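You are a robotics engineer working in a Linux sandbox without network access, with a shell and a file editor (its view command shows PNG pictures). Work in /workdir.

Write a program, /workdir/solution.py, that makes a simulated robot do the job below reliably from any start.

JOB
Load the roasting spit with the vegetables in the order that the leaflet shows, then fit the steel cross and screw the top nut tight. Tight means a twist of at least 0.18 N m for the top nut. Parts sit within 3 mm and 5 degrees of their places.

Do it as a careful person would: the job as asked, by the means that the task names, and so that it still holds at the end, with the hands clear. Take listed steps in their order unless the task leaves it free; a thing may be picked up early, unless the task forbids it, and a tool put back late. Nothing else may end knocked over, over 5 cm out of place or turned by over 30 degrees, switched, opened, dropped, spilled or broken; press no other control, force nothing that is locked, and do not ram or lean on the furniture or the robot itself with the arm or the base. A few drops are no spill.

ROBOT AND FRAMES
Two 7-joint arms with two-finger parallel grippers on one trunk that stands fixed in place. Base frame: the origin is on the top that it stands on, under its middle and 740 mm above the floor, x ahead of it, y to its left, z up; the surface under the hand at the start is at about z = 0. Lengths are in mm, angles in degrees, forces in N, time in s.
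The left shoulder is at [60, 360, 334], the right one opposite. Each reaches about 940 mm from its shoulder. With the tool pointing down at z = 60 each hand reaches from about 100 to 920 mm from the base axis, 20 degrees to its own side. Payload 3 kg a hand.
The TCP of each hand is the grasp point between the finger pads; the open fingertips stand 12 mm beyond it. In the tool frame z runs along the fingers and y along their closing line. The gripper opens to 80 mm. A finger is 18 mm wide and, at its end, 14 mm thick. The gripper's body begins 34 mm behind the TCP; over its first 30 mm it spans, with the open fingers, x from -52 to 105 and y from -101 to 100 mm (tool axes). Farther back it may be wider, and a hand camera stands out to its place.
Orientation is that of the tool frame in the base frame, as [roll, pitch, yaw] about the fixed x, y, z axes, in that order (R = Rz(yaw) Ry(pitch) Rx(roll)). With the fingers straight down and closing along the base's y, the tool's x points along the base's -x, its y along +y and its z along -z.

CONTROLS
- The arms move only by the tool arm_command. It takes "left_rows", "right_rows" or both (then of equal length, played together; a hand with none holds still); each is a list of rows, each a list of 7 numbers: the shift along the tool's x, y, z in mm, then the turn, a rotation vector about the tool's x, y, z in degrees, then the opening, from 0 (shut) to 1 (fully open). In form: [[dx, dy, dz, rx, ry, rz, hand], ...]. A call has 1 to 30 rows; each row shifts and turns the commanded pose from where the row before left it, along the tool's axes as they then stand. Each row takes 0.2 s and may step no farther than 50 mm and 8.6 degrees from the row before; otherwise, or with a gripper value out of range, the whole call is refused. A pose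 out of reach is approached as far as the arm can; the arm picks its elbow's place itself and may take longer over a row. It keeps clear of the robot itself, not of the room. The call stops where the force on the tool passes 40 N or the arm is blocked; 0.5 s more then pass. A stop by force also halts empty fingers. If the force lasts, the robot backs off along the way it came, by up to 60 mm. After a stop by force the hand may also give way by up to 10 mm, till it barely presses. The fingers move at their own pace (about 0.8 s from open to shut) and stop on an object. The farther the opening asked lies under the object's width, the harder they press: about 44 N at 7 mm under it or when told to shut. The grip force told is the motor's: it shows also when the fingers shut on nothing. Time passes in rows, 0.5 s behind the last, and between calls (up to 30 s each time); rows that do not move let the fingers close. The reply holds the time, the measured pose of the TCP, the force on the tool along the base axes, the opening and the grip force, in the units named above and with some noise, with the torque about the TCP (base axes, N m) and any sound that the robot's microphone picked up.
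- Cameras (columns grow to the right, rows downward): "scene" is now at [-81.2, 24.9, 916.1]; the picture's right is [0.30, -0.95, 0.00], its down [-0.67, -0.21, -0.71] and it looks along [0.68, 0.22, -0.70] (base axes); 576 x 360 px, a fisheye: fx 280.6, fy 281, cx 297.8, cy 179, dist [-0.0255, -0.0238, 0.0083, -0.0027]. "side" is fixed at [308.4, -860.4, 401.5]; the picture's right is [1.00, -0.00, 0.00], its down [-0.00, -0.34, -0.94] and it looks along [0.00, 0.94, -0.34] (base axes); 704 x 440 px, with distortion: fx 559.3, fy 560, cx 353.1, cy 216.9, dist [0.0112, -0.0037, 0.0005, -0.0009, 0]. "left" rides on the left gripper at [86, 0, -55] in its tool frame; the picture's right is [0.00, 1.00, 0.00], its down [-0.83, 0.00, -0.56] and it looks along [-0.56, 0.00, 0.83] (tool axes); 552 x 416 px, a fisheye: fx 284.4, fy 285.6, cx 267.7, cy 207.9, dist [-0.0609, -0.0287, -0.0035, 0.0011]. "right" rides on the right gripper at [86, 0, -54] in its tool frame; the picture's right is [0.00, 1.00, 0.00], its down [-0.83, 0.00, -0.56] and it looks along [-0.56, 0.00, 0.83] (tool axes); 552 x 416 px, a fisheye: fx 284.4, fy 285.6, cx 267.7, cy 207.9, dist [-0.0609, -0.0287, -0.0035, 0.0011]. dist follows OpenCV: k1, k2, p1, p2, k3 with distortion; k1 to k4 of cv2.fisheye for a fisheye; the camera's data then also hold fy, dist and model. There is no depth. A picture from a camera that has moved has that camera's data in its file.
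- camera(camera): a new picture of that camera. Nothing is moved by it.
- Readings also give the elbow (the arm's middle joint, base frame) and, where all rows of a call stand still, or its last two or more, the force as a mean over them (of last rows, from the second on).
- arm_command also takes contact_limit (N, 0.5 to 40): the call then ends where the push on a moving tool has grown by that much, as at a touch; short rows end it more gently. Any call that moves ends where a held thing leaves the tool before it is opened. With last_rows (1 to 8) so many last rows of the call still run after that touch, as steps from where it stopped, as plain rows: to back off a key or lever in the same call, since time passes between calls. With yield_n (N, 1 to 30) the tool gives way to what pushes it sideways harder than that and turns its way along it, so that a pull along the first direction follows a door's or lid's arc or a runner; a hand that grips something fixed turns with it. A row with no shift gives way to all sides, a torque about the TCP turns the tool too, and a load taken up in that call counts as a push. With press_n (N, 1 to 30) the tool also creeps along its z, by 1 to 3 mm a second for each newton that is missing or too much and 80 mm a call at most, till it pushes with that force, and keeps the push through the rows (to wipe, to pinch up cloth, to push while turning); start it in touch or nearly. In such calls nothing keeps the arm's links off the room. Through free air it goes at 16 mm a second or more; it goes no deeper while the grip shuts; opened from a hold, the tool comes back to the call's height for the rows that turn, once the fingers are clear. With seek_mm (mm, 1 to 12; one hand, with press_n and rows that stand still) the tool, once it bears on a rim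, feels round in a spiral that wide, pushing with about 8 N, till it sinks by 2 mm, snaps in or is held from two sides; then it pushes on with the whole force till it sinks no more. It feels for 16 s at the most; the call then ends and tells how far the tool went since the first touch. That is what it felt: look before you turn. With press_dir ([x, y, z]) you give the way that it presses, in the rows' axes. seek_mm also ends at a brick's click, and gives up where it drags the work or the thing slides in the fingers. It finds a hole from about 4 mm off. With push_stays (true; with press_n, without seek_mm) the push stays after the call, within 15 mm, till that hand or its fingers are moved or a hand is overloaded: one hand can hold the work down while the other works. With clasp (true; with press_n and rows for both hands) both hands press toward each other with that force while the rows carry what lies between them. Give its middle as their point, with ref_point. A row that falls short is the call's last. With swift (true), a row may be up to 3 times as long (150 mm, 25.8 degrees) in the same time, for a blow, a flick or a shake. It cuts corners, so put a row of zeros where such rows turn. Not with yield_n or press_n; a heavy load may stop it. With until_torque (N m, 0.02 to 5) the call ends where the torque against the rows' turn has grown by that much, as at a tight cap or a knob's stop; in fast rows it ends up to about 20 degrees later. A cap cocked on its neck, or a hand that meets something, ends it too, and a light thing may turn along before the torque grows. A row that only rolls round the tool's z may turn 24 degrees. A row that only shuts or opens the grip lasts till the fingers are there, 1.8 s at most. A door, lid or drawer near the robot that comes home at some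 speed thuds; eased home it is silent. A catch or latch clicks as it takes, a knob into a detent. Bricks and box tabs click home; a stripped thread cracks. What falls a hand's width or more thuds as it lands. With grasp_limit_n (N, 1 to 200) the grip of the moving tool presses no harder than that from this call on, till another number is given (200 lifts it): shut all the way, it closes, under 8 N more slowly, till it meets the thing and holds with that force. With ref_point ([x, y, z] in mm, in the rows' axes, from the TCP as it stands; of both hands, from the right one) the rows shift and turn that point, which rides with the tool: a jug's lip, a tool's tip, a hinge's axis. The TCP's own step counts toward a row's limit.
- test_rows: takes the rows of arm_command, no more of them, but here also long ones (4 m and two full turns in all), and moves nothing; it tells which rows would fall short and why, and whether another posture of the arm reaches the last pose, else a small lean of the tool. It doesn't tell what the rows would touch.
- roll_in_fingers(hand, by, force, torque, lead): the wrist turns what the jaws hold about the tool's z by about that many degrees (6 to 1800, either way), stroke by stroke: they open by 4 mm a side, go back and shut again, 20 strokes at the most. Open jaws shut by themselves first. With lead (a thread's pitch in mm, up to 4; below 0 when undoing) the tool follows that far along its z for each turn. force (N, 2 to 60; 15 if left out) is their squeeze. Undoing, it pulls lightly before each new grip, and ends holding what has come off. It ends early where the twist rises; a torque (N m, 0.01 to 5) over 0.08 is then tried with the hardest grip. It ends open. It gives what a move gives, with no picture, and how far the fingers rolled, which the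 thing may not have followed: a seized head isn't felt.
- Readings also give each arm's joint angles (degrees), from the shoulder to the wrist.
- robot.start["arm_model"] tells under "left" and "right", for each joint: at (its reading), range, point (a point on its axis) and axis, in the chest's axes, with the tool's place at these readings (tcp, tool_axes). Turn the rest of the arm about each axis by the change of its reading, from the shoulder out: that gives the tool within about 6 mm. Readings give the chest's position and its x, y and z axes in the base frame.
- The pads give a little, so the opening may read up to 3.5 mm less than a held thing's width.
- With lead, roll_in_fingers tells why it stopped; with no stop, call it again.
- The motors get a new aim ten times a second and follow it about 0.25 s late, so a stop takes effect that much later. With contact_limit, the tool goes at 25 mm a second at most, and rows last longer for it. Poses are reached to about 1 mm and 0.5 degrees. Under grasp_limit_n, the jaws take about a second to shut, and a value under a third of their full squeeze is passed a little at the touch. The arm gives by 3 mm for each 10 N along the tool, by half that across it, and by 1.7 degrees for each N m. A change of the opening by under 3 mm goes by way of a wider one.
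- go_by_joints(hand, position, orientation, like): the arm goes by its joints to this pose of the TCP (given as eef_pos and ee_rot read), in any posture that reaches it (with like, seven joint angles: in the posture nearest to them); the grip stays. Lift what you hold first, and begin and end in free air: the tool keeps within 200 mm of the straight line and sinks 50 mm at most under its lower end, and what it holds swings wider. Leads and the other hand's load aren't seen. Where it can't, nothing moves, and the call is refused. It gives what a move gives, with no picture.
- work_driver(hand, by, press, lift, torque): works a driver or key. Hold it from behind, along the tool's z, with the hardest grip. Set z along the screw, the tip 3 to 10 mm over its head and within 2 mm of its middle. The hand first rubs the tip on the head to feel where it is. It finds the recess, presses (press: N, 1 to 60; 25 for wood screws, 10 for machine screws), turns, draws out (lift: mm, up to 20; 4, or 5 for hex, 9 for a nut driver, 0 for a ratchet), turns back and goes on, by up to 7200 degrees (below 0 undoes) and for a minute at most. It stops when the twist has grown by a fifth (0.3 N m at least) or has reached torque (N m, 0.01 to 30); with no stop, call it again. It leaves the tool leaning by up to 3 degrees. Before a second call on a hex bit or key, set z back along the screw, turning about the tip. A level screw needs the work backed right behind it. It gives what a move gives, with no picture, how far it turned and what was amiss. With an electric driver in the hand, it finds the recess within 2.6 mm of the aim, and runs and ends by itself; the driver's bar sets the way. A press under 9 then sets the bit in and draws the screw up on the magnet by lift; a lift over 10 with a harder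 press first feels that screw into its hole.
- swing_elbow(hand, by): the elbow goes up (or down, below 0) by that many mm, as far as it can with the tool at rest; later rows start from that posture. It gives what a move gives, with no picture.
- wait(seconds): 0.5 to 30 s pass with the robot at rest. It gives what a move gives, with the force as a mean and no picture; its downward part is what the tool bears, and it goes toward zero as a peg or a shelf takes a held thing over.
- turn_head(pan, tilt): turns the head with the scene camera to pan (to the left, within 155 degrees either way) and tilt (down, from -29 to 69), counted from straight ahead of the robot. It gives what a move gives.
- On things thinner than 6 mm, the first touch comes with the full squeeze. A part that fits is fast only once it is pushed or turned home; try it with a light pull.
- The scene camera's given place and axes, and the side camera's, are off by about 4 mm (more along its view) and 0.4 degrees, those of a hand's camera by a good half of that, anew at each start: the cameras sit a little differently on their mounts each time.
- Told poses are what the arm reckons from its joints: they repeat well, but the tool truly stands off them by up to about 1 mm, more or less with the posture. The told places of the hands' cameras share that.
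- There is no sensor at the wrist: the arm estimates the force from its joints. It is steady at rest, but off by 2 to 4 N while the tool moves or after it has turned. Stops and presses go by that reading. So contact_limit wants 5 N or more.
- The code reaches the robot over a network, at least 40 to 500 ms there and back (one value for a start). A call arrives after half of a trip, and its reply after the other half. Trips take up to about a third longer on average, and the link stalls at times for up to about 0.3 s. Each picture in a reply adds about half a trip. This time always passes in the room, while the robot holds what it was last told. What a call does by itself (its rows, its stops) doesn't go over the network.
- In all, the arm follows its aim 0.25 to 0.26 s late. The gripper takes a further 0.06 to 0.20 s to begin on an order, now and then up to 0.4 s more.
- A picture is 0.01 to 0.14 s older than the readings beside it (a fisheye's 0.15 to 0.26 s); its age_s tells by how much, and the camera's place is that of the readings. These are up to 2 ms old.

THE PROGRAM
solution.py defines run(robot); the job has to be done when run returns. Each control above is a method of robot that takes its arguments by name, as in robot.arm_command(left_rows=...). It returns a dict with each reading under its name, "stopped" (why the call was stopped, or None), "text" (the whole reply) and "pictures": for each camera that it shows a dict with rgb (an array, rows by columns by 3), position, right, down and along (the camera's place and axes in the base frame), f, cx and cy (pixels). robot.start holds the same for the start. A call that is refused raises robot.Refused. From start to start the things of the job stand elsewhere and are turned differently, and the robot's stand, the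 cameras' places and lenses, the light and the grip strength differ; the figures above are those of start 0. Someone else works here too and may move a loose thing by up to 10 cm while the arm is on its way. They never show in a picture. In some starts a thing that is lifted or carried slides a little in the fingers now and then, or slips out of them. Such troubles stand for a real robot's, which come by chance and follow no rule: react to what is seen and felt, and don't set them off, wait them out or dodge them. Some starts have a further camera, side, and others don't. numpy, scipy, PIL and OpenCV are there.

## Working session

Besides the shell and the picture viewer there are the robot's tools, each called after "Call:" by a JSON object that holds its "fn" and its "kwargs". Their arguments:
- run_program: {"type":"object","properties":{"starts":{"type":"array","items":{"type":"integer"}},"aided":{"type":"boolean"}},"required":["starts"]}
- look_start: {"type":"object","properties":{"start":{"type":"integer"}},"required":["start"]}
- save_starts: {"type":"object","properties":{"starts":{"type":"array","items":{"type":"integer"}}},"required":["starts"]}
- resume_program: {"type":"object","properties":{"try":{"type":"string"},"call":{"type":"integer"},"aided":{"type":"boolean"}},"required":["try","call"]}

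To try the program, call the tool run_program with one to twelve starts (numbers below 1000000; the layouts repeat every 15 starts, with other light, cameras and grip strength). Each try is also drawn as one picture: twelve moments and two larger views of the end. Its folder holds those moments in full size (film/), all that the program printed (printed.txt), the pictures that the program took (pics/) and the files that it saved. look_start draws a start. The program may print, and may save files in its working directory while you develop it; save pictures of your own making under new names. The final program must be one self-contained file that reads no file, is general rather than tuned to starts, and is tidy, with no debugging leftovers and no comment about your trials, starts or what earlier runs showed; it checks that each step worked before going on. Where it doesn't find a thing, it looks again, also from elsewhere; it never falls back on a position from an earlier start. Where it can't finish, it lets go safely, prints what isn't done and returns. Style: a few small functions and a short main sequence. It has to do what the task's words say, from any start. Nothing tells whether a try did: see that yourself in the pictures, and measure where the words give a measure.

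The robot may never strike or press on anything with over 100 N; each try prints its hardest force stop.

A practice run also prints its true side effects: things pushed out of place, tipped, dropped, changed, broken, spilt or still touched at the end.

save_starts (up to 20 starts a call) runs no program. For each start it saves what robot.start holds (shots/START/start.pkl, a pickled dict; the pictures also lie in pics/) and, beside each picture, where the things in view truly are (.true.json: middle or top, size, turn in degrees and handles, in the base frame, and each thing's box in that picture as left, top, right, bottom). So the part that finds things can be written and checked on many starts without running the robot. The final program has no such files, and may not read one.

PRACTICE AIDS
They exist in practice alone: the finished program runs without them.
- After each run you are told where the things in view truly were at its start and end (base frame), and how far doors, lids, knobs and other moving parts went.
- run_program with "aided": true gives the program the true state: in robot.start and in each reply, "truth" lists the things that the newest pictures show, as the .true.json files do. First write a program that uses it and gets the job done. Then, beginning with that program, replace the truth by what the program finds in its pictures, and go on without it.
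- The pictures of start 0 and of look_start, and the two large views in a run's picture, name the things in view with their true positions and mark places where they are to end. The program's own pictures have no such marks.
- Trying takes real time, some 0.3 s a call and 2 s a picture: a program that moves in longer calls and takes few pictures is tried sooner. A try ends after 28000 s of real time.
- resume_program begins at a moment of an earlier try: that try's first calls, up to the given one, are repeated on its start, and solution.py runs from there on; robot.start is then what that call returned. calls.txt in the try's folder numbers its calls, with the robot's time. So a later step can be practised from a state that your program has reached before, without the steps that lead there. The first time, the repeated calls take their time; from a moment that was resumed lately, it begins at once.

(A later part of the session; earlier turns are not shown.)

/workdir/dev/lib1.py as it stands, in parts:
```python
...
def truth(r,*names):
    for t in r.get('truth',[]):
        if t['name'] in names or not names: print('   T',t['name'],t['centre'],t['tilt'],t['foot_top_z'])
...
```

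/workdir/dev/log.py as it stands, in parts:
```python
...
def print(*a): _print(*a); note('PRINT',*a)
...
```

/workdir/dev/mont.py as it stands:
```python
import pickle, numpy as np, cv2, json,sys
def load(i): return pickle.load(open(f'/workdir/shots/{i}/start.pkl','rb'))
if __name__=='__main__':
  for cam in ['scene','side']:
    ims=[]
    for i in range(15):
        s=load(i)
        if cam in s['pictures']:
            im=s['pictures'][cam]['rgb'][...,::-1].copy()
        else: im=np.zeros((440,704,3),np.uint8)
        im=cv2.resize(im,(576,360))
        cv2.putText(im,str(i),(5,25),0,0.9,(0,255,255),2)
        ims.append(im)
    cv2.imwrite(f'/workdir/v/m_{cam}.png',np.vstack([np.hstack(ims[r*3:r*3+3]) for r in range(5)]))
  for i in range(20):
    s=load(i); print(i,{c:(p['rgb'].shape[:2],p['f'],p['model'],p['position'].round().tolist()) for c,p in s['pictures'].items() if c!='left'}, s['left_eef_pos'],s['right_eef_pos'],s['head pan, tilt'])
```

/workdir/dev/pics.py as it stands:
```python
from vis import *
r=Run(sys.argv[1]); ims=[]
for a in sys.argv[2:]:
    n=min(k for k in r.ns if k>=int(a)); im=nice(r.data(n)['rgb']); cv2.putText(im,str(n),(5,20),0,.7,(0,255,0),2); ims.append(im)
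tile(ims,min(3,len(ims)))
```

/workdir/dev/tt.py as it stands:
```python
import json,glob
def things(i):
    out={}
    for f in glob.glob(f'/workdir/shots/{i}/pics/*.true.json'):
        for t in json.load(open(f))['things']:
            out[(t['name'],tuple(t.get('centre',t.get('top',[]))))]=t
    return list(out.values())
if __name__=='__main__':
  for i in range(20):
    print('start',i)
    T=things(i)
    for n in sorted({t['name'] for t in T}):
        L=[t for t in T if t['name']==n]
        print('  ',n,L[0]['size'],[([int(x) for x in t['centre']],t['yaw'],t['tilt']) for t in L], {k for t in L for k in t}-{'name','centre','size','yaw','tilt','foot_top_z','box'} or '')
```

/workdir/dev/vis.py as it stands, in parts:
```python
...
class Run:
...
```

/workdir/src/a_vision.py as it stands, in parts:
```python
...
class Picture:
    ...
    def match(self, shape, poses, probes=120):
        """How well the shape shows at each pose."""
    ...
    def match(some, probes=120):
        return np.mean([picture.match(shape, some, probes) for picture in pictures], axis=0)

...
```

Call:
{"fn": "run_program", "kwargs": {"starts": [28,2,17,13,21,23,15,26,24,27,16,18], "aided": true}}

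```text
start 28: the program ran to its end; ended at 1294 s after 655 calls; force stops 0; side effects: none; picture: runs/014_start28/film.png
truly, at the start (base frame, mm): spit pan middle [264.0, -7.0, 88.0], turned -89.0 degrees; post sleeve middle [404.0, -377.0, 101.0], turned -104.0 degrees; skewer middle [444.0, -216.0, 81.0], turned -104.0 degrees; new potato middle [238.0, 170.0, 27.0], turned -97.0 degrees; carrot chunk middle [311.0, 158.0, 22.0], turned -97.0 degrees; red onion middle [384.0, 146.0, 25.0], turned -97.0 degrees; skewer middle [435.0, -255.0, 81.0], turned -104.0 degrees; red onion middle [388.0, 222.0, 25.0], turned -17.0 degrees; carrot chunk middle [315.0, 234.0, 22.0], turned -17.0 degrees; new potato middle [242.0, 246.0, 27.0], turned -17.0 degrees; skewer middle [426.0, -294.0, 81.0], turned -104.0 degrees; new potato middle [257.0, 321.0, 27.0], turned 63.0 degrees; carrot chunk middle [330.0, 309.0, 22.0], turned 63.0 degrees; red onion middle [403.0, 296.0, 25.0], turned 63.0 degrees; skewer middle [416.0, -333.0, 81.0], turned -104.0 degrees; red onion middle [407.0, 373.0, 25.0], turned 143.0 degrees
truly, at the end (base frame, mm): spit pan middle [264.0, -7.0, 88.0], turned -89.0 degrees; post sleeve middle [264.0, -7.0, 79.0], turned -75.0 degrees; skewer middle [305.0, 34.0, 87.0], turned -74.0 degrees; new potato middle [223.0, 34.0, 56.0], turned -99.0 degrees; carrot chunk middle [306.0, 35.0, 85.0], turned 138.0 degrees; red onion middle [306.0, -46.0, 120.0], turned -94.0 degrees; skewer middle [223.0, 33.0, 87.0], turned -28.0 degrees; red onion middle [224.0, -49.0, 54.0], turned -70.0 degrees; carrot chunk middle [224.0, 33.0, 89.0], turned 26.0 degrees; new potato middle [306.0, -47.0, 56.0], turned -2.0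 degrees; skewer middle [224.0, -49.0, 87.0], turned -90.0 degrees; new potato middle [304.0, 35.0, 118.0], turned -12.0 degrees; carrot chunk middle [224.0, -49.0, 85.0], turned -20.0 degrees; red onion middle [305.0, 34.0, 54.0], turned -115.0 degrees; skewer middle [306.0, -47.0, 87.0], turned -14.0 degrees; red onion middle [222.0, 31.0, 120.0], turned 69.0 degrees
onion: it slipped out of the fingers
onion: things are not where they were seen before
carrot: it slipped out of the fingers
carrot: it slipped out of the fingers
Done: the spit is loaded and its nut is tight.

start 2: the program ran to its end; ended at 1326 s after 721 calls; force stops 0; side effects: none; picture: runs/014_start2/film.png
truly, at the start (base frame, mm): spit pan middle [342.0, -23.0, 88.0], turned -88.0 degrees; post sleeve middle [405.0, -348.0, 101.0], turned -100.0 degrees; skewer middle [435.0, -185.0, 81.0], turned -100.0 degrees; new potato middle [240.0, 177.0, 27.0], turned -99.0 degrees; carrot chunk middle [313.0, 163.0, 22.0], turned -99.0 degrees; red onion middle [386.0, 148.0, 25.0], turned -99.0 degrees; skewer middle [428.0, -225.0, 81.0], turned -100.0 degrees; red onion middle [392.0, 224.0, 25.0], turned -19.0 degrees; carrot chunk middle [319.0, 239.0, 22.0], turned -19.0 degrees; new potato middle [247.0, 253.0, 27.0], turned -19.0 degrees; skewer middle [421.0, -264.0, 81.0], turned -100.0 degrees; new potato middle [265.0, 328.0, 27.0], turned 61.0 degrees; carrot chunk middle [337.0, 313.0, 22.0], turned 61.0 degrees; red onion middle [410.0, 298.0, 25.0], turned 61.0 degrees; skewer middle [414.0, -304.0, 81.0], turned -100.0 degrees; red onion middle [416.0, 374.0, 25.0], turned 141.0 degrees
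truly, at the end (base frame, mm): spit pan middle [342.0, -23.0, 88.0], turned -88.0 degrees; post sleeve middle [341.0, -23.0, 79.0], turned -73.0 degrees; skewer middle [382.0, 19.0, 87.0], turned -88.0 degrees; new potato middle [299.0, 17.0, 56.0], turned -81.0 degrees; carrot chunk middle [381.0, 19.0, 85.0], turned -111.0 degrees; red onion middle [382.0, 19.0, 54.0], turned -172.0 degrees; skewer middle [299.0, 16.0, 87.0], turned -43.0 degrees; red onion middle [303.0, -65.0, 54.0], turned -2.0 degrees; carrot chunk middle [300.0, 16.0, 89.0], turned 26.0 degrees; new potato middle [385.0, -63.0, 56.0], turned 67.0 degrees; skewer middle [302.0, -66.0, 87.0], turned -88.0 degrees; new potato middle [382.0, 20.0, 118.0], turned -20.0 degrees; carrot chunk middle [303.0, -65.0, 85.0], turned -27.0 degrees; red onion middle [384.0, -62.0, 120.0], turned 69.0 degrees; skewer middle [384.0, -63.0, 87.0], turned -13.0 degrees; red onion middle [300.0, 15.0, 120.0], turned 62.0 degrees
potato: it slipped out of the fingers
onion: it slipped out of the fingers
onion: things are not where they were seen before
onion: things are not where they were seen before
Done: the spit is loaded and its nut is tight.

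start 17: the program ran to its end; ended at 635 s after 324 calls; force stops 1, the hardest at 40 N; side effects: none; picture: runs/014_start17/film.png
truly, at the start (base frame, mm): spit pan middle [342.0, -23.0, 88.0], turned -88.0 degrees; post sleeve middle [405.0, -348.0, 101.0], turned -100.0 degrees; skewer middle [435.0, -185.0, 81.0], turned -100.0 degrees; new potato middle [240.0, 177.0, 27.0], turned -99.0 degrees; carrot chunk middle [313.0, 163.0, 22.0], turned -99.0 degrees; red onion middle [386.0, 148.0, 25.0], turned -99.0 degrees; skewer middle [428.0, -225.0, 81.0], turned -100.0 degrees; red onion middle [392.0, 224.0, 25.0], turned -19.0 degrees; carrot chunk middle [319.0, 239.0, 22.0], turned -19.0 degrees; new potato middle [247.0, 253.0, 27.0], turned -19.0 degrees; skewer middle [421.0, -264.0, 81.0], turned -100.0 degrees; new potato middle [265.0, 328.0, 27.0], turned 61.0 degrees; carrot chunk middle [337.0, 313.0, 22.0], turned 61.0 degrees; red onion middle [410.0, 298.0, 25.0], turned 61.0 degrees; skewer middle [414.0, -304.0, 81.0], turned -100.0 degrees; red onion middle [416.0, 374.0, 25.0], turned 141.0 degrees
truly, at the end (base frame, mm): spit pan middle [342.0, -23.0, 88.0], turned -88.0 degrees; post sleeve middle [341.0, -24.0, 79.0], turned -73.0 degrees; skewer middle [382.0, 18.0, 87.0], turned -88.0 degrees; new potato middle [240.0, 177.0, 27.0], turned -99.0 degrees; carrot chunk middle [313.0, 163.0, 22.0], turned -99.0 degrees; red onion middle [386.0, 148.0, 25.0], turned -99.0 degrees; skewer middle [300.0, 16.0, 87.0], turned -44.0 degrees; red onion middle [392.0, 224.0, 25.0], turned -19.0 degrees; carrot chunk middle [319.0, 239.0, 22.0], turned -19.0 degrees; new potato middle [247.0, 253.0,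 27.0], turned -19.0 degrees; skewer middle [303.0, -67.0, 87.0], turned -88.0 degrees; new potato middle [265.0, 328.0, 27.0], turned 61.0 degrees; carrot chunk middle [337.0, 313.0, 22.0], turned 61.0 degrees; red onion middle [410.0, 298.0, 25.0], turned 61.0 degrees; skewer middle [419.0, -138.0, 3.0], turned 93.0 degrees; red onion middle [416.0, 374.0, 25.0], turned 141.0 degrees
skewer: it does not go home
skewer: something is in the way of the fingers
skewer: the right arm stopped short
skewer: the right arm stopped short
skewer: the right arm stopped short
skewer: the right arm stopped short
skewer: the right arm stopped short
skewer: the right arm stopped short
skewer: the right arm stopped short
skewer: the right arm stopped short
skewer: the right arm stopped short
skewer: the right arm stopped short
skewer: the right arm stopped short
skewer: the right arm stopped short
skewer: the right arm stopped short
skewer: the right arm stopped short
skewer: the right arm stopped short
skewer: the right arm stopped short
skewer: the right arm stopped short
skewer: the right arm stopped short
skewer: the right arm stopped short
skewer: the right arm stopped short
skewer: the right arm stopped short
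skewer: the right arm stopped short
skewer: the right arm stopped short
skewer: the right arm stopped short
skewer: the right arm stopped short
Stopped: the skewer could not be fitted. Not fitted: skewer, onion, potato, onion, potato, carrot, carrot, carrot, carrot, potato, onion, potato, onion, cross, nut

start 13: the program ran to its end; ended at 1392 s after 796 calls; force stops 0; side effects: none; picture: runs/014_start13/film.png
truly, at the start (base frame, mm): spit pan middle [264.0, -7.0, 88.0], turned -89.0 degrees; post sleeve middle [404.0, -377.0, 101.0], turned -104.0 degrees; skewer middle [444.0, -216.0, 81.0], turned -104.0 degrees; new potato middle [238.0, 170.0, 27.0], turned -97.0 degrees; carrot chunk middle [311.0, 158.0, 22.0], turned -97.0 degrees; red onion middle [384.0, 146.0, 25.0], turned -97.0 degrees; skewer middle [435.0, -255.0, 81.0], turned -104.0 degrees; red onion middle [388.0, 222.0, 25.0], turned -17.0 degrees; carrot chunk middle [315.0, 234.0, 22.0], turned -17.0 degrees; new potato middle [242.0, 246.0, 27.0], turned -17.0 degrees; skewer middle [426.0, -294.0, 81.0], turned -104.0 degrees; new potato middle [257.0, 321.0, 27.0], turned 63.0 degrees; carrot chunk middle [330.0, 309.0, 22.0], turned 63.0 degrees; red onion middle [403.0, 296.0, 25.0], turned 63.0 degrees; skewer middle [416.0, -333.0, 81.0], turned -104.0 degrees; red onion middle [407.0, 373.0, 25.0], turned 143.0 degrees
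truly, at the end (base frame, mm): spit pan middle [264.0, -7.0, 88.0], turned -89.0 degrees; post sleeve middle [264.0, -8.0, 79.0], turned -74.0 degrees; skewer middle [304.0, 34.0, 87.0], turned -77.0 degrees; new potato middle [222.0, 32.0, 56.0], turned -101.0 degrees; carrot chunk middle [303.0, 34.0, 85.0], turned -172.0 degrees; red onion middle [304.0, 35.0, 54.0], turned -171.0 degrees; skewer middle [222.0, 33.0, 87.0], turned -32.0 degrees; red onion middle [307.0, -48.0, 120.0], turned 149.0 degrees; carrot chunk middle [222.0, 33.0, 89.0], turned 28.0 degrees; new potato middle [306.0, -47.0, 56.0], turned -2.0 degrees; skewer middle [224.0, -49.0, 87.0], turned -83.0 degrees; new potato middle [303.0, 35.0, 118.0], turned -169.0 degrees; carrot chunk middle [225.0, -50.0, 85.0], turned -12.0 degrees; red onion middle [224.0, -49.0, 54.0], turned 64.0 degrees; skewer middle [306.0, -48.0, 87.0], turned -11.0 degrees; red onion middle [221.0, 32.0, 120.0], turned 68.0 degrees
onion: it slipped out of the fingers
potato: it slipped out of the fingers
onion: things are not where they were seen before
cross: it does not go home
cross: it does not go home
cross: it does not go home
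cross: it does not go home
cross: something is in the way where it was to be set down
cross: something is in the way where it was to be set down
cross: something is in the way where it was to be set down
cross: something is in the way where it was to be set down
cross: something is in the way where it was to be set down
cross: something is in the way where it was to be set down
cross: it slipped out of the fingers
Done: the spit is loaded and its nut is tight.

start 21: the program ran to its end; ended at 959 s after 555 calls; force stops 0; side effects: none; picture: runs/014_start21/film.png
truly, at the start (base frame, mm): spit pan middle [322.0, -35.0, 88.0], turned -87.0 degrees; post sleeve middle [392.0, -352.0, 101.0], turned -104.0 degrees; skewer middle [433.0, -192.0, 81.0], turned -104.0 degrees; new potato middle [181.0, 216.0, 27.0], turned -115.0 degrees; carrot chunk middle [247.0, 182.0, 22.0], turned -115.0 degrees; red onion middle [313.0, 147.0, 25.0], turned -115.0 degrees; skewer middle [423.0, -231.0, 81.0], turned -104.0 degrees; red onion middle [340.0, 218.0, 25.0], turned -35.0 degrees; carrot chunk middle [274.0, 253.0, 22.0], turned -35.0 degrees; new potato middle [209.0, 287.0, 27.0], turned -35.0 degrees; skewer middle [414.0, -270.0, 81.0], turned -104.0 degrees; new potato middle [247.0, 353.0, 27.0], turned 45.0 degrees; carrot chunk middle [312.0, 319.0, 22.0], turned 45.0 degrees; red onion middle [378.0, 284.0, 25.0], turned 45.0 degrees; skewer middle [404.0, -309.0, 81.0], turned -104.0 degrees; red onion middle [405.0, 356.0, 25.0], turned 125.0 degrees
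truly, at the end (base frame, mm): spit pan middle [323.0, -35.0, 88.0], turned -87.0 degrees; post sleeve middle [322.0, -35.0, 79.0], turned -72.0 degrees; skewer middle [361.0, 8.0, 87.0], turned -86.0 degrees; new potato middle [280.0, 4.0, 56.0], turned -80.0 degrees; carrot chunk middle [361.0, 8.0, 85.0], turned -150.0 degrees; red onion middle [362.0, 9.0, 54.0], turned -170.0 degrees; skewer middle [279.0, 4.0, 87.0], turned -27.0 degrees; red onion middle [285.0, -77.0, 54.0], turned -94.0 degrees; carrot chunk middle [280.0, 4.0, 89.0], turned 22.0 degrees; new potato middle [367.0, -73.0, 56.0], turned -24.0 degrees; skewer middle [284.0, -78.0, 87.0], turned -88.0 degrees; new potato middle [362.0, 7.0, 118.0], turned 47.0 degrees; carrot chunk middle [285.0, -78.0, 85.0], turned -24.0 degrees; red onion middle [365.0, -75.0, 120.0], turned 2.0 degrees; skewer middle [366.0, -74.0, 87.0], turned -11.0 degrees; red onion middle [280.0, 3.0, 120.0], turned 54.0 degrees
Done: the spit is loaded and its nut is tight.

start 23: the program ran to its end; ended at 1379 s after 751 calls; force stops 0; side effects: none; picture: runs/014_start23/film.png
truly, at the start (base frame, mm): spit pan middle [278.0, 269.0, 88.0], turned -83.0 degrees; post sleeve middle [389.0, -53.0, 101.0], turned -106.0 degrees; skewer middle [437.0, 106.0, 81.0], turned -106.0 degrees; new potato middle [185.0, 478.0, 27.0], turned -89.0 degrees; carrot chunk middle [259.0, 476.0, 22.0], turned -89.0 degrees; red onion middle [333.0, 474.0, 25.0], turned -89.0 degrees; skewer middle [426.0, 67.0, 81.0], turned -106.0 degrees; red onion middle [326.0, 550.0, 25.0], turned -9.0 degrees; carrot chunk middle [252.0, 552.0, 22.0], turned -9.0 degrees; new potato middle [177.0,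 554.0, 27.0], turned -9.0 degrees; skewer middle [415.0, 29.0, 81.0], turned -106.0 degrees; new potato middle [182.0, 630.0, 27.0], turned 71.0 degrees; carrot chunk middle [256.0, 628.0, 22.0], turned 71.0 degrees; red onion middle [330.0, 626.0, 25.0], turned 71.0 degrees; skewer middle [404.0, -9.0, 81.0], turned -106.0 degrees; red onion middle [323.0, 702.0, 25.0], turned 151.0 degrees
truly, at the end (base frame, mm): spit pan middle [278.0, 269.0, 88.0], turned -83.0 degrees; post sleeve middle [278.0, 269.0, 79.0], turned -68.0 degrees; skewer middle [325.0, 233.0, 87.0], turned -53.0 degrees; new potato middle [185.0, 478.0, 27.0], turned -89.0 degrees; carrot chunk middle [324.0, 232.0, 89.0], turned -140.0 degrees; red onion middle [331.0, 472.0, 25.0], turned -74.0 degrees; skewer middle [243.0, 222.0, 87.0], turned -98.0 degrees; red onion middle [367.0, 190.0, 19.0], turned -15.0 degrees; carrot chunk middle [242.0, 222.0, 85.0], turned -164.0 degrees; new potato middle [312.0, 314.0, 118.0], turned -62.0 degrees; skewer middle [232.0, 305.0, 87.0], turned -38.0 degrees; new potato middle [324.0, 233.0, 56.0], turned -2.0 degrees; carrot chunk middle [232.0, 305.0, 89.0], turned 74.0 degrees; red onion middle [242.0, 222.0, 54.0], turned -60.0 degrees; skewer middle [314.0, 315.0, 87.0], turned -65.0 degrees; red onion middle [314.0, 315.0, 54.0], turned -141.0 degrees
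skewer: it slipped out of the fingers
carrot: it slipped out of the fingers
onion: it slipped out of the fingers
onion: something is in the way where it was to be set down
onion: something is in the way where it was to be set down
onion: something is in the way where it was to be set down
onion: something is in the way where it was to be set down
onion: something is in the way where it was to be set down
onion: something is in the way where it was to be set down
onion: something is in the way where it was to be set down
onion: something is in the way where it was to be set down
onion: something is in the way where it was to be set down
onion: something is in the way where it was to be set down
onion: something is in the way where it was to be set down
onion: something is in the way where it was to be set down
onion: something is in the way where it was to be set down
onion: something is in the way where it was to be set down
onion: something is in the way where it was to be set down
onion: something is in the way where it was to be set down
onion: something is in the way where it was to be set down
onion: something is in the way where it was to be set down
onion: something is in the way where it was to be set down
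onion: something is in the way where it was to be set down
onion: something is in the way where it was to be set down
onion: something is in the way where it was to be set down
onion: something is in the way where it was to be set down
onion: something is in the way where it was to be set down
onion: something is in the way where it was to be set down
Stopped: the onion could not be fitted. Not fitted: onion, potato, onion, cross, nut

start 15: the program ran to its end; ended at 733 s after 495 calls; force stops 28, the hardest at 125 N; side effects: none; picture: runs/014_start15/film.png
truly, at the start (base frame, mm): spit pan middle [282.0, -10.0, 88.0], turned -91.0 degrees; post sleeve middle [427.0, -395.0, 101.0], turned -88.0 degrees; skewer middle [423.0, -229.0, 81.0], turned -88.0 degrees; new potato middle [190.0, 220.0, 27.0], turned -108.0 degrees; carrot chunk middle [259.0, 194.0, 22.0], turned -108.0 degrees; red onion middle [329.0, 168.0, 25.0], turned -108.0 degrees; skewer middle [424.0, -269.0, 81.0], turned -88.0 degrees; red onion middle [347.0, 242.0, 25.0], turned -28.0 degrees; carrot chunk middle [278.0, 268.0, 22.0], turned -28.0 degrees; new potato middle [208.0, 294.0, 27.0], turned -28.0 degrees; skewer middle [425.0, -309.0, 81.0], turned -88.0 degrees; new potato middle [238.0, 365.0, 27.0], turned 52.0 degrees; carrot chunk middle [307.0, 338.0, 22.0], turned 52.0 degrees; red onion middle [376.0, 312.0, 25.0], turned 52.0 degrees; skewer middle [427.0, -349.0, 81.0], turned -88.0 degrees; red onion middle [395.0, 386.0, 25.0], turned 132.0 degrees
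truly, at the end (base frame, mm): spit pan middle [282.0, -10.0, 88.0], turned -91.0 degrees; post sleeve middle [649.0, -310.0, 9.0], turned 24.0 degrees; skewer middle [423.0, -229.0, 81.0], turned -88.0 degrees; new potato middle [190.0, 220.0, 27.0], turned -108.0 degrees; carrot chunk middle [259.0, 194.0, 22.0], turned -108.0 degrees; red onion middle [329.0, 168.0, 25.0], turned -108.0 degrees; skewer middle [424.0, -269.0, 81.0], turned -88.0 degrees; red onion middle [347.0, 242.0, 25.0], turned -28.0 degrees; carrot chunk middle [278.0, 268.0, 22.0], turned -28.0 degrees; new potato middle [208.0, 294.0, 27.0], turned -28.0 degrees; skewer middle [425.0, -309.0, 81.0], turned -88.0 degrees; new potato middle [238.0, 365.0, 27.0], turned 52.0 degrees; carrot chunk middle [307.0, 338.0, 22.0], turned 52.0 degrees; red onion middle [376.0, 312.0, 25.0], turned 52.0 degrees; skewer middle [423.0, -349.0, 81.0], turned -88.0 degrees; red onion middle [395.0, 386.0, 25.0], turned 132.0 degrees
sleeve: it slipped out of the fingers
sleeve: the right arm stopped short
sleeve: the right arm stopped short
sleeve: the right arm stopped short
sleeve: the right arm stopped short
sleeve: the right arm stopped short
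sleeve: the right arm stopped short
sleeve: the right arm stopped short
sleeve: the right arm stopped short
sleeve: the right arm stopped short
sleeve: the right arm stopped short
sleeve: the right arm stopped short
sleeve: the right arm stopped short
sleeve: the right arm stopped short
sleeve: the right arm stopped short
sleeve: the right arm stopped short
sleeve: the right arm stopped short
sleeve: the right arm stopped short
sleeve: the right arm stopped short
sleeve: the right arm stopped short
sleeve: the right arm stopped short
sleeve: the right arm stopped short
sleeve: the right arm stopped short
sleeve: the right arm stopped short
sleeve: the right arm stopped short
sleeve: the right arm stopped short
sleeve: the right arm stopped short
sleeve: the right arm stopped short
sleeve: the right arm stopped short
Stopped: the sleeve could not be fitted. Not fitted: sleeve, skewer, skewer, skewer, skewer, onion, potato, onion, potato, carrot, carrot, carrot, carrot, potato, onion, potato, onion, cross, nut

start 26: the program ran to its end; ended at 1137 s after 650 calls; force stops 0; side effects: none; picture: runs/014_start26/film.png
truly, at the start (base frame, mm): spit pan middle [320.0, -4.0, 88.0], turned -88.0 degrees; post sleeve middle [430.0, -340.0, 101.0], turned -87.0 degrees; skewer middle [422.0, -175.0, 81.0], turned -87.0 degrees; new potato middle [263.0, 180.0, 27.0], turned -79.0 degrees; carrot chunk middle [336.0, 191.0, 22.0], turned -79.0 degrees; red onion middle [410.0, 202.0, 25.0], turned -79.0 degrees; skewer middle [425.0, -215.0, 81.0], turned -87.0 degrees; red onion middle [390.0, 275.0, 25.0], turned 1.0 degrees; carrot chunk middle [317.0, 265.0, 22.0], turned 1.0 degrees; new potato middle [243.0, 254.0, 27.0], turned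 1.0 degrees; skewer middle [427.0, -255.0, 81.0], turned -87.0 degrees; new potato middle [235.0, 330.0, 27.0], turned 81.0 degrees; carrot chunk middle [308.0, 341.0, 22.0], turned 81.0 degrees; red onion middle [382.0, 351.0, 25.0], turned 81.0 degrees; skewer middle [429.0, -295.0, 81.0], turned -87.0 degrees; red onion middle [362.0, 425.0, 25.0], turned 161.0 degrees
truly, at the end (base frame, mm): spit pan middle [320.0, -4.0, 88.0], turned -88.0 degrees; post sleeve middle [320.0, -4.0, 79.0], turned -73.0 degrees; skewer middle [359.0, 38.0, 87.0], turned -72.0 degrees; new potato middle [278.0, 35.0, 56.0], turned -1.0 degrees; carrot chunk middle [360.0, 38.0, 85.0], turned -110.0 degrees; red onion middle [360.0, 39.0, 54.0], turned -2.0 degrees; skewer middle [277.0, 35.0, 87.0], turned -42.0 degrees; red onion middle [282.0, -47.0, 54.0], turned 4.0 degrees; carrot chunk middle [278.0, 35.0, 89.0], turned 48.0 degrees; new potato middle [362.0, -43.0, 56.0], turned 3.0 degrees; skewer middle [280.0, -47.0, 87.0], turned -88.0 degrees; new potato middle [359.0, 39.0, 118.0], turned -8.0 degrees; carrot chunk middle [280.0, -46.0, 85.0], turned 33.0 degrees; red onion middle [278.0, 35.0, 120.0], turned -21.0 degrees; skewer middle [362.0, -44.0, 87.0], turned 78.0 degrees; red onion middle [362.0, -44.0, 120.0], turned 103.0 degrees
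carrot: the fingers missed it
carrot: things are not where they were seen before
potato: things are not where they were seen before
Done: the spit is loaded and its nut is tight.

start 24: the program ran to its end; ended at 1337 s after 845 calls; force stops 4, the hardest at 40 N; side effects: none; picture: runs/014_start24/film.png
truly, at the start (base frame, mm): spit pan middle [270.0, 177.0, 88.0], turned -81.0 degrees; post sleeve middle [395.0, -168.0, 101.0], turned -94.0 degrees; skewer middle [407.0, -3.0, 81.0], turned -94.0 degrees; new potato middle [205.0, 362.0, 27.0], turned -86.0 degrees; carrot chunk middle [279.0, 365.0, 22.0], turned -86.0 degrees; red onion middle [353.0, 368.0, 25.0], turned -86.0 degrees; skewer middle [405.0, -43.0, 81.0], turned -94.0 degrees; red onion middle [341.0, 443.0, 25.0], turned -6.0 degrees; carrot chunk middle [267.0, 440.0, 22.0], turned -6.0 degrees; new potato middle [193.0, 438.0, 27.0], turned -6.0 degrees; skewer middle [402.0, -83.0, 81.0], turned -94.0 degrees; new potato middle [193.0, 514.0, 27.0], turned 74.0 degrees; carrot chunk middle [267.0, 517.0, 22.0], turned 74.0 degrees; red onion middle [341.0, 519.0, 25.0], turned 74.0 degrees; skewer middle [399.0, -123.0, 81.0], turned -94.0 degrees; red onion middle [329.0, 595.0, 25.0], turned 154.0 degrees
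truly, at the end (base frame, mm): spit pan middle [270.0, 177.0, 88.0], turned -81.0 degrees; post sleeve middle [270.0, 177.0, 79.0], turned -66.0 degrees; skewer middle [316.0, 143.0, 87.0], turned -37.0 degrees; new potato middle [222.0, 211.0, 56.0], turned 131.0 degrees; carrot chunk middle [222.0, 211.0, 89.0], turned -75.0 degrees; red onion middle [223.0, 211.0, 120.0], turned -166.0 degrees; skewer middle [223.0, 212.0, 87.0], turned -52.0 degrees; red onion middle [316.0, 143.0, 120.0], turned -70.0 degrees; carrot chunk middle [316.0, 142.0, 89.0], turned -28.0 degrees; new potato middle [237.0, 131.0, 118.0], turned -144.0 degrees; skewer middle [304.0, 224.0, 87.0], turned -83.0 degrees; new potato middle [315.0, 142.0, 56.0], turned 7.0 degrees; carrot chunk middle [235.0, 129.0, 85.0], turned -56.0 degrees; red onion middle [235.0, 129.0, 54.0], turned -70.0 degrees; skewer middle [235.0, 131.0, 87.0], turned -66.0 degrees; red onion middle [304.0, 223.0, 54.0], turned 125.0 degrees
potato: things are not where they were seen before
potato: things are not where they were seen before
nut: something is in the way where it was to be set down
nut: something is in the way where it was to be set down
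nut: something is in the way where it was to be set down
nut: something is in the way where it was to be set down
nut: something is in the way where it was to be set down
nut: something is in the way where it was to be set down
nut: something is in the way where it was to be set down
nut: something is in the way where it was to be set down
nut: something is in the way where it was to be set down
nut: something is in the way where it was to be set down
nut: something is in the way where it was to be set down
nut: something is in the way where it was to be set down
nut: something is in the way where it was to be set down
nut: something is in the way where it was to be set down
nut: something is in the way where it was to be set down
nut: something is in the way where it was to be set down
nut: something is in the way where it was to be set down
nut: something is in the way where it was to be set down
nut: something is in the way where it was to be set down
nut: something is in the way where it was to be set down
nut: something is in the way where it was to be set down
nut: something is in the way where it was to be set down
nut: something is in the way where it was to be set down
nut: something is in the way where it was to be set down
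nut: something is in the way where it was to be set down
nut: something is in the way where it was to be set down
nut: something is in the way where it was to be set down
nut: something is in the way where it was to be set down
nut: something is in the way where it was to be set down
Stopped: the nut could not be fitted. Not fitted: nut

start 27: the program ran to its end; ended at 1109 s after 664 calls; force stops 0; side effects: none; picture: runs/014_start27/film.png
truly, at the start (base frame, mm): spit pan middle [313.0, 89.0, 88.0], turned -99.0 degrees; post sleeve middle [420.0, -246.0, 101.0], turned -100.0 degrees; skewer middle [450.0, -83.0, 81.0], turned -100.0 degrees; new potato middle [241.0, 283.0, 27.0], turned -83.0 degrees; carrot chunk middle [315.0, 289.0, 22.0], turned -83.0 degrees; red onion middle [389.0, 295.0, 25.0], turned -83.0 degrees; skewer middle [443.0, -123.0, 81.0], turned -100.0 degrees; red onion middle [373.0, 370.0, 25.0], turned -3.0 degrees; carrot chunk middle [300.0, 364.0, 22.0], turned -3.0 degrees; new potato middle [226.0, 358.0, 27.0], turned -3.0 degrees; skewer middle [436.0, -162.0, 81.0], turned -100.0 degrees; new potato middle [223.0, 434.0, 27.0], turned 77.0 degrees; carrot chunk middle [296.0, 440.0, 22.0], turned 77.0 degrees; red onion middle [370.0, 446.0, 25.0], turned 77.0 degrees; skewer middle [430.0, -201.0, 81.0], turned -100.0 degrees; red onion middle [355.0, 520.0, 25.0], turned 157.0 degrees
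truly, at the end (base frame, mm): spit pan middle [313.0, 89.0, 88.0], turned -99.0 degrees; post sleeve middle [313.0, 90.0, 79.0], turned -70.0 degrees; skewer middle [266.0, 56.0, 87.0], turned -145.0 degrees; new potato middle [279.0, 136.0, 56.0], turned -92.0 degrees; carrot chunk middle [360.0, 123.0, 85.0], turned -154.0 degrees; red onion middle [266.0, 56.0, 54.0], turned -19.0 degrees; skewer middle [360.0, 123.0, 87.0], turned -115.0 degrees; red onion middle [347.0, 41.0, 120.0], turned -75.0 degrees; carrot chunk middle [279.0, 136.0, 89.0], turned -12.0 degrees; new potato middle [347.0, 42.0, 56.0], turned -29.0 degrees; skewer middle [280.0, 136.0, 87.0], turned -40.0 degrees; new potato middle [266.0, 57.0, 118.0], turned -83.0 degrees; carrot chunk middle [346.0, 42.0, 89.0], turned 8.0 degrees; red onion middle [281.0, 136.0, 120.0], turned -36.0 degrees; skewer middle [347.0, 42.0, 87.0], turned -39.0 degrees; red onion middle [361.0, 123.0, 54.0], turned 147.0 degrees
Done: the spit is loaded and its nut is tight.

start 16: the program ran to its end; ended at 484 s after 303 calls; force stops 0; side effects: none; picture: runs/014_start16/film.png
truly, at the start (base frame, mm): spit pan middle [271.0, -25.0, 88.0], turned -99.0 degrees; post sleeve middle [389.0, -399.0, 101.0], turned -97.0 degrees; skewer middle [410.0, -235.0, 81.0], turned -97.0 degrees; new potato middle [177.0, 232.0, 27.0], turned -114.0 degrees; carrot chunk middle [244.0, 200.0, 22.0], turned -114.0 degrees; red onion middle [311.0, 168.0, 25.0], turned -114.0 degrees; skewer middle [405.0, -275.0, 81.0], turned -97.0 degrees; red onion middle [335.0, 240.0, 25.0], turned -34.0 degrees; carrot chunk middle [269.0, 272.0, 22.0], turned -34.0 degrees; new potato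 middle [202.0, 304.0, 27.0], turned -34.0 degrees; skewer middle [401.0, -314.0, 81.0], turned -97.0 degrees; new potato middle [238.0, 372.0, 27.0], turned 46.0 degrees; carrot chunk middle [305.0, 339.0, 22.0], turned 46.0 degrees; red onion middle [371.0, 307.0, 25.0], turned 46.0 degrees; skewer middle [396.0, -354.0, 81.0], turned -97.0 degrees; red onion middle [396.0, 379.0, 25.0], turned 126.0 degrees
truly, at the end (base frame, mm): spit pan middle [271.0, -25.0, 88.0], turned -99.0 degrees; post sleeve middle [271.0, -24.0, 79.0], turned -69.0 degrees; skewer middle [318.0, 9.0, 87.0], turned -86.0 degrees; new potato middle [177.0, 232.0, 27.0], turned -114.0 degrees; carrot chunk middle [244.0, 200.0, 22.0], turned -114.0 degrees; red onion middle [311.0, 168.0, 25.0], turned -114.0 degrees; skewer middle [237.0, 22.0, 87.0], turned -55.0 degrees; red onion middle [335.0, 240.0, 25.0], turned -34.0 degrees; carrot chunk middle [269.0, 272.0, 22.0], turned -34.0 degrees; new potato middle [202.0, 304.0, 27.0], turned -34.0 degrees; skewer middle [224.0, -58.0, 87.0], turned -100.0 degrees; new potato middle [238.0, 372.0, 27.0], turned 46.0 degrees; carrot chunk middle [305.0, 339.0, 22.0], turned 46.0 degrees; red onion middle [371.0, 307.0, 25.0], turned 46.0 degrees; skewer middle [328.0, -27.0, 22.0], turned 12.0 degrees; red onion middle [396.0, 379.0, 25.0], turned 126.0 degrees
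Stopped: no skewer is within reach. Not fitted: skewer, onion, potato, onion, potato, carrot, carrot, carrot, carrot, potato, onion, potato, onion, cross, nut

start 18: the program ran to its end; ended at 1291 s after 690 calls; force stops 0; side effects: none; picture: runs/014_start18/film.png
truly, at the start (base frame, mm): spit pan middle [287.0, -12.0, 88.0], turned -81.0 degrees; post sleeve middle [413.0, -355.0, 101.0], turned -81.0 degrees; skewer middle [390.0, -191.0, 81.0], turned -81.0 degrees; new potato middle [242.0, 223.0, 27.0], turned -102.0 degrees; carrot chunk middle [314.0, 206.0, 22.0], turned -102.0 degrees; red onion middle [386.0, 188.0, 25.0], turned -102.0 degrees; skewer middle [396.0, -231.0, 81.0], turned -81.0 degrees; red onion middle [395.0, 263.0, 25.0], turned -22.0 degrees; carrot chunk middle [323.0, 281.0, 22.0], turned -22.0 degrees; new potato middle [251.0, 299.0, 27.0], turned -22.0 degrees; skewer middle [402.0, -270.0, 81.0], turned -81.0 degrees; new potato middle [273.0, 372.0, 27.0], turned 58.0 degrees; carrot chunk middle [344.0, 354.0, 22.0], turned 58.0 degrees; red onion middle [416.0, 337.0, 25.0], turned 58.0 degrees; skewer middle [408.0, -310.0, 81.0], turned -81.0 degrees; red onion middle [426.0, 412.0, 25.0], turned 138.0 degrees
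truly, at the end (base frame, mm): spit pan middle [287.0, -12.0, 88.0], turned -81.0 degrees; post sleeve middle [287.0, -13.0, 79.0], turned 39.0 degrees; skewer middle [321.0, 35.0, 87.0], turned -111.0 degrees; new potato middle [240.0, 22.0, 56.0], turned -76.0 degrees; carrot chunk middle [321.0, 35.0, 85.0], turned -140.0 degrees; red onion middle [254.0, -58.0, 54.0], turned 14.0 degrees; skewer middle [241.0, 21.0, 87.0], turned -36.0 degrees; red onion middle [336.0, -48.0, 120.0], turned -59.0 degrees; carrot chunk middle [241.0, 22.0, 89.0], turned 49.0 degrees; new potato middle [336.0, -46.0, 56.0], turned 1.0 degrees; skewer middle [253.0, -59.0, 87.0], turned -81.0 degrees; new potato middle [322.0, 35.0, 118.0], turned 23.0 degrees; carrot chunk middle [254.0, -59.0, 85.0], turned -21.0 degrees; red onion middle [241.0, 21.0, 120.0], turned -8.0 degrees; skewer middle [335.0, -47.0, 87.0], turned 24.0 degrees; red onion middle [322.0, 34.0, 54.0], turned -18.0 degrees
carrot: things are not where they were seen before
potato: things are not where they were seen before
potato: things are not where they were seen before
potato: things are not where they were seen before
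Done: the spit is loaded and its nut is tight.
```

```bash
cd /workdir; cat > dev/lg.py <<'E'
import sys,re
d,a,b=sys.argv[1],int(sys.argv[2]),int(sys.argv[3]); n=0
for l in open(f'/workdir/runs/{d}/log.txt'):
    m=re.match(r'\s+#(\d+)',l)
    if m: n=int(m[1])
    if a<=n<=b and 'test_rows' not in l and (len(sys.argv)>4 or not re.match(r'\s+fit|R ',l)):
        l=re.sub(r"\{'hand': '\w+', 'position'.*?\}",'',l); l=re.sub(r' \d+s/\d+','',l); l=re.sub(r' Mz \S+','',l)
        l=l.replace("{'contact_limit': 9}",'CL').replace("{'camera': ",'').replace(',','').replace('arm_ ','')
        l=re.sub(r"'press_dir': \[.*?\]",'',l)
        print(re.sub(r'\s+',' ',l).strip()[:330])
E
python dev/sm.py 014_start15 | cut -c1-400; python dev/lg.py 014_start15 50 75
```

```text
== 014_start15
 PAN(282.6 -11.3 -0.7 q0.83) PAN(282.0 -10.5 -0.9 q0.84)
sleeve r (427,-395) y62 t-1 !!sleeve: it slipped out of the fingers STOP#82 !!sleeve: the right arm stopped short STOP#99 !!sleeve: the right arm stopped short STOP#114 !!sleeve: the right arm stopped short STOP#132 !!sleeve: the right arm stopped short STOP#148 !!sleeve: the right arm stopped short STOP#165 !!sleeve: the right arm stopped short STOP#180 !!sleeve: the right arm stopped short STOP#
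#50 r [356.5 -250.4 334.7] [179.9 -19.8 -179.9] F [2.2 -1.7 1.0] w 79.9 0.0 q [12 -29 5 145 8 84 13]
#51 camera 'right'}
PICK sleeve right [ 428.1 -396. 101.5 -88.2 1.2 0.7] [ 427.4 -394.7 162. 61.8 -0.7 -1.2] [ 0. 0. -60.5 0. 0. 0. ]
#54 r [504.8 -426.4 224.4] [180.0 -0.8 -98.3] F [0.4 -3.2 2.6] w 36.0 0.0 q [12 -8 -21 145 -5 43 -86]
#55 go_b r [504.6 -426.3 224.2] [180.0 -0.8 -98.3] F [-1.4 -3.7 1.7] w 36.0 0.1 q [-5 -8 -3 145 -2 43 -89]
#56 camera 'right'}
#57 r [426.4 -393.3 224.7] [-179.6 -0.8 -118.2] F [-1.0 -1.8 0.4] w 36.0 0.0 q [-6 -22 1 159 -1 43 -66]
#58 r [426.3 -392.8 221.6] [-179.6 -0.8 -118.1] F [0.0 -3.1 0.6] w 36.0 0.1 q [-6 -22 1 159 -1 42 -66]
#59 camera 'right'}
pinpoint [ 426.6 -393.5 101.5 -88.2 -0.1 -0.2] False
#60 r [427.2 -394.0 202.0] [179.7 0.0 -118.5] F [1.1 -4.7 1.0] w 36.0 0.1 q [-5 -18 0 160 0 38 -67]
#61 r CL [426.7 -394.1 162.6] [179.8 0.0 -118.0] F [-0.4 1.5 1.4] w 36.0 0.0 q [-5 -12 0 162 0 30 -67]
#62 r [426.7 -394.1 162.6] [179.8 0.0 -118.0] F [-0.7 1.3 1.8] w 17.5 26.9 q [-5 -12 0 162 0 30 -67]
load [ 0.4 0. -61.1 0. 0. 0. ]
#63 r [426.6 -393.3 162.5] [179.8 0.0 -118.0] F [-0.8 0.4 1.4] w 17.5 26.7 q [-5 -12 0 162 0 30 -67]
#64 r [426.1 -393.0 323.7] [180.0 0.1 -118.1] F [-0.5 2.2 -0.2] w 0.0 21.3 q [-6 -32 1 151 1 61 -68]
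PRINT sleeve: it slipped out of the fingers
#65 r [426.2 -393.0 323.6] [180.0 0.1 -118.1] F [-0.5 2.5 -0.4] w 18.2 0.0 q [-6 -32 1 151 1 61 -68]
#67 r [481.4 -393.3 334.9] [180.0 -20.1 179.8] F [0.2 4.8 -2.5] w 18.2 0.0 q [-17 -9 12 126 0 83 -5]
#68 go_b r [481.4 -393.4 335.3] [180.0 -20.1 179.8] F [1.4 5.1 -2.0] w 18.2 0.0 q [-4 -9 0 126 -1 83 -3]
#69 camera 'right'}
#71 r [568.2 -180.1 224.5] [-180.0 -25.1 4.3] F [-2.0 1.6 0.7] w 18.2 0.0 q [10 1 7 143 -28 12 -141]
#72 r [568.1 -180.2 144.6] [179.8 -25.0 4.6] F [-1.9 2.4 0.1] w 18.2 0.2 q [16 14 -3 139 -56 4 -116]
#73 camera 'right'}
#75 r [568.1 -179.5 224.8] [179.8 -25.0 4.6] F [-2.4 1.6 -0.3] w 18.2 0.1 q [7 2 10 143 -28 13 -141]
```

```bash
cd /workdir; python dev/lg.py 014_start15 76 100; cd dev; python pics.py 014_start15 59 69 73 77 85 90; python - <<'E'
from vis import *
r=Run('014_start15')
for n in r.ns[10:18]:
    print(n,[(t['centre'],t['yaw'],t.get('tilt')) for t in r.truth[n] if 'sleeve' in t['name']])
for l in r.log:
    if l[1]!='look' and l[3].get('stopped'): print(l[0],l[3]['stopped'][:150]) if l[0]<140 or '12' in l[3]['stopped'] else 0
E
```

```text
#76 r [618.5 -315.7 224.9] [179.8 15.0 -175.8] F [0.4 5.3 -2.0] w 18.2 0.0 q [6 5 -2 134 1 25 0]
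#77 r [618.8 -316.3 145.0] [179.8 15.0 -175.7] F [1.0 3.1 -0.9] w 18.2 0.1 q [6 15 -1 136 2 14 -1]
#78 camera 'right'}
#80 r [618.6 -316.4 224.6] [179.8 14.9 -175.7] F [-1.4 4.1 -1.5] w 18.2 0.1 q [6 5 -2 134 1 25 0]
#81 r [649.0 -346.6 224.7] [-179.1 15.3 -86.2] F [-14.0 -1.9 3.1] w 18.2 0.1 q [-9 15 7 116 18 51 -107]
#82 r [650.0 -346.3 220.8] [-177.6 14.9 -86.1] F [-2.0 0.3 -0.6] w 18.2 0.2 q [-9 15 7 117 18 49 -107] stops so far: 1 the hardest at 40 N stopped in row 2 (right hand): the force on the tool passed its limit at 40 N (the readings are from after the stop); the commanded pose is now the measured one
PRINT sleeve: the right arm stopped short
#83 r [650.0 -345.9 225.6] [-178.0 14.9 -86.1] F [-1.2 -0.7 0.2] w 18.2 0.0 q [-9 14 7 117 18 50 -107] stops so far: 1 the hardest at 40 N
#85 r [567.2 -179.7 226.4] [-179.8 -24.6 4.7] F [-4.6 1.1 0.6] w 18.2 0.0 q [3 1 15 143 -25 13 -144] stops so far: 1 the hardest at 40 N
#86 go_b r [567.3 -179.7 226.4] [-179.8 -24.6 4.6] F [-4.4 1.2 1.0] w 18.2 0.0 q [3 1 15 143 -25 13 -144] stops so far: 1 the hardest at 40 N
#87 r [566.8 -179.7 145.3] [-179.8 -24.6 4.6] F [-3.3 0.3 0.9] w 18.2 0.0 q [9 14 4 139 -57 5 -116] stops so far: 1 the hardest at 40 N
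#88 camera 'right'}
#90 r [566.6 -179.5 225.9] [-179.8 -24.6 4.6] F [-3.2 0.3 0.5] w 18.2 0.0 q [0 1 18 143 -25 13 -143] stops so far: 1 the hardest at 40 N
#91 go_b r [566.8 -179.5 225.8] [-179.8 -24.6 4.6] F [-3.4 -0.2 0.1] w 18.2 0.2 q [0 1 18 143 -26 13 -143] stops so far: 1 the hardest at 40 N
#92 r [617.7 -315.8 225.2] [179.9 15.0 -175.3] F [0.5 3.1 -0.5] w 18.2 0.1 q [0 5 4 135 0 25 0] stops so far: 1 the hardest at 40 N
#93 r [617.7 -315.8 145.1] [179.9 14.9 -175.2] F [-0.1 3.0 -1.3] w 18.2 0.1 q [1 15 4 136 -2 14 1] stops so far: 1 the hardest at 40 N
#94 camera 'right'}
#96 r [618.3 -316.0 224.8] [179.9 14.9 -175.2] F [0.2 5.6 -1.3] w 18.2 0.1 q [0 5 4 135 0 25 0] stops so far: 1 the hardest at 40 N
#97 r [648.8 -346.4 224.5] [-179.3 15.3 -86.3] F [-10.6 -4.0 2.6] w 18.2 0.0 q [-14 15 13 116 16 51 -106] stops so far: 1 the hardest at 40 N
#98 go_b r [648.9 -346.0 224.3] [-179.2 15.4 -86.4] F [-1.7 -1.0 2.4] w 18.2 0.0 q [-3 15 1 116 20 52 -108] stops so far: 1 the hardest at 40 N
#99 r [649.2 -346.4 220.5] [-178.8 15.1 -86.0] F [-2.5 0.4 2.2] w 18.2 0.1 q [-3 15 1 116 19 51 -109] stops so far: 2 the hardest at 40 N stopped in row 2 (right hand): the force on the tool passed its limit at 40 N (the readings are from after the stop); the commanded pose is now the measured one
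PRINT sleeve: the right arm stopped short
#100 r [649.2 -346.6 224.2] [-178.9 15.2 -86.0] F [-1.0 -0.4 1.7] w 18.2 0.0 q [-3 15 1 116 19 51 -108] stops so far: 2 the hardest at 40 N
51 [([427.0, -395.0, 101.0], -88.0, 0)]
56 [([427.0, -395.0, 101.0], -88.0, 0)]
59 [([427.0, -395.0, 101.0], -88.0, 0)]
69 [([649.0, -310.0, 9.0], 24.0, 90)]
73 [([649.0, -310.0, 9.0], 24.0, 90)]
78 [([649.0, -310.0, 9.0], 24.0, 90)]
88 [([649.0, -310.0, 9.0], 24.0, 90)]
94 [([649.0, -310.0, 9.0], 24.0, 90)]
82 stopped in row 2 (right hand): the force on the tool passed its limit at 40 N (the readings are from after the stop); the commanded pose is now the me
99 stopped in row 2 (right hand): the force on the tool passed its limit at 40 N (the readings are from after the stop); the commanded pose is now the me
114 stopped in row 2 (right hand): the force on the tool passed its limit at 40 N (the readings are from after the stop); the commanded pose is now the me
132 stopped in row 2 (right hand): the force on the tool passed its limit at 40 N (the readings are from after the stop); the commanded pose is now the me
180 stopped in row 3 (right hand): the force on the tool passed its limit at 125 N (the readings are from after the stop); the commanded pose is now the m
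```

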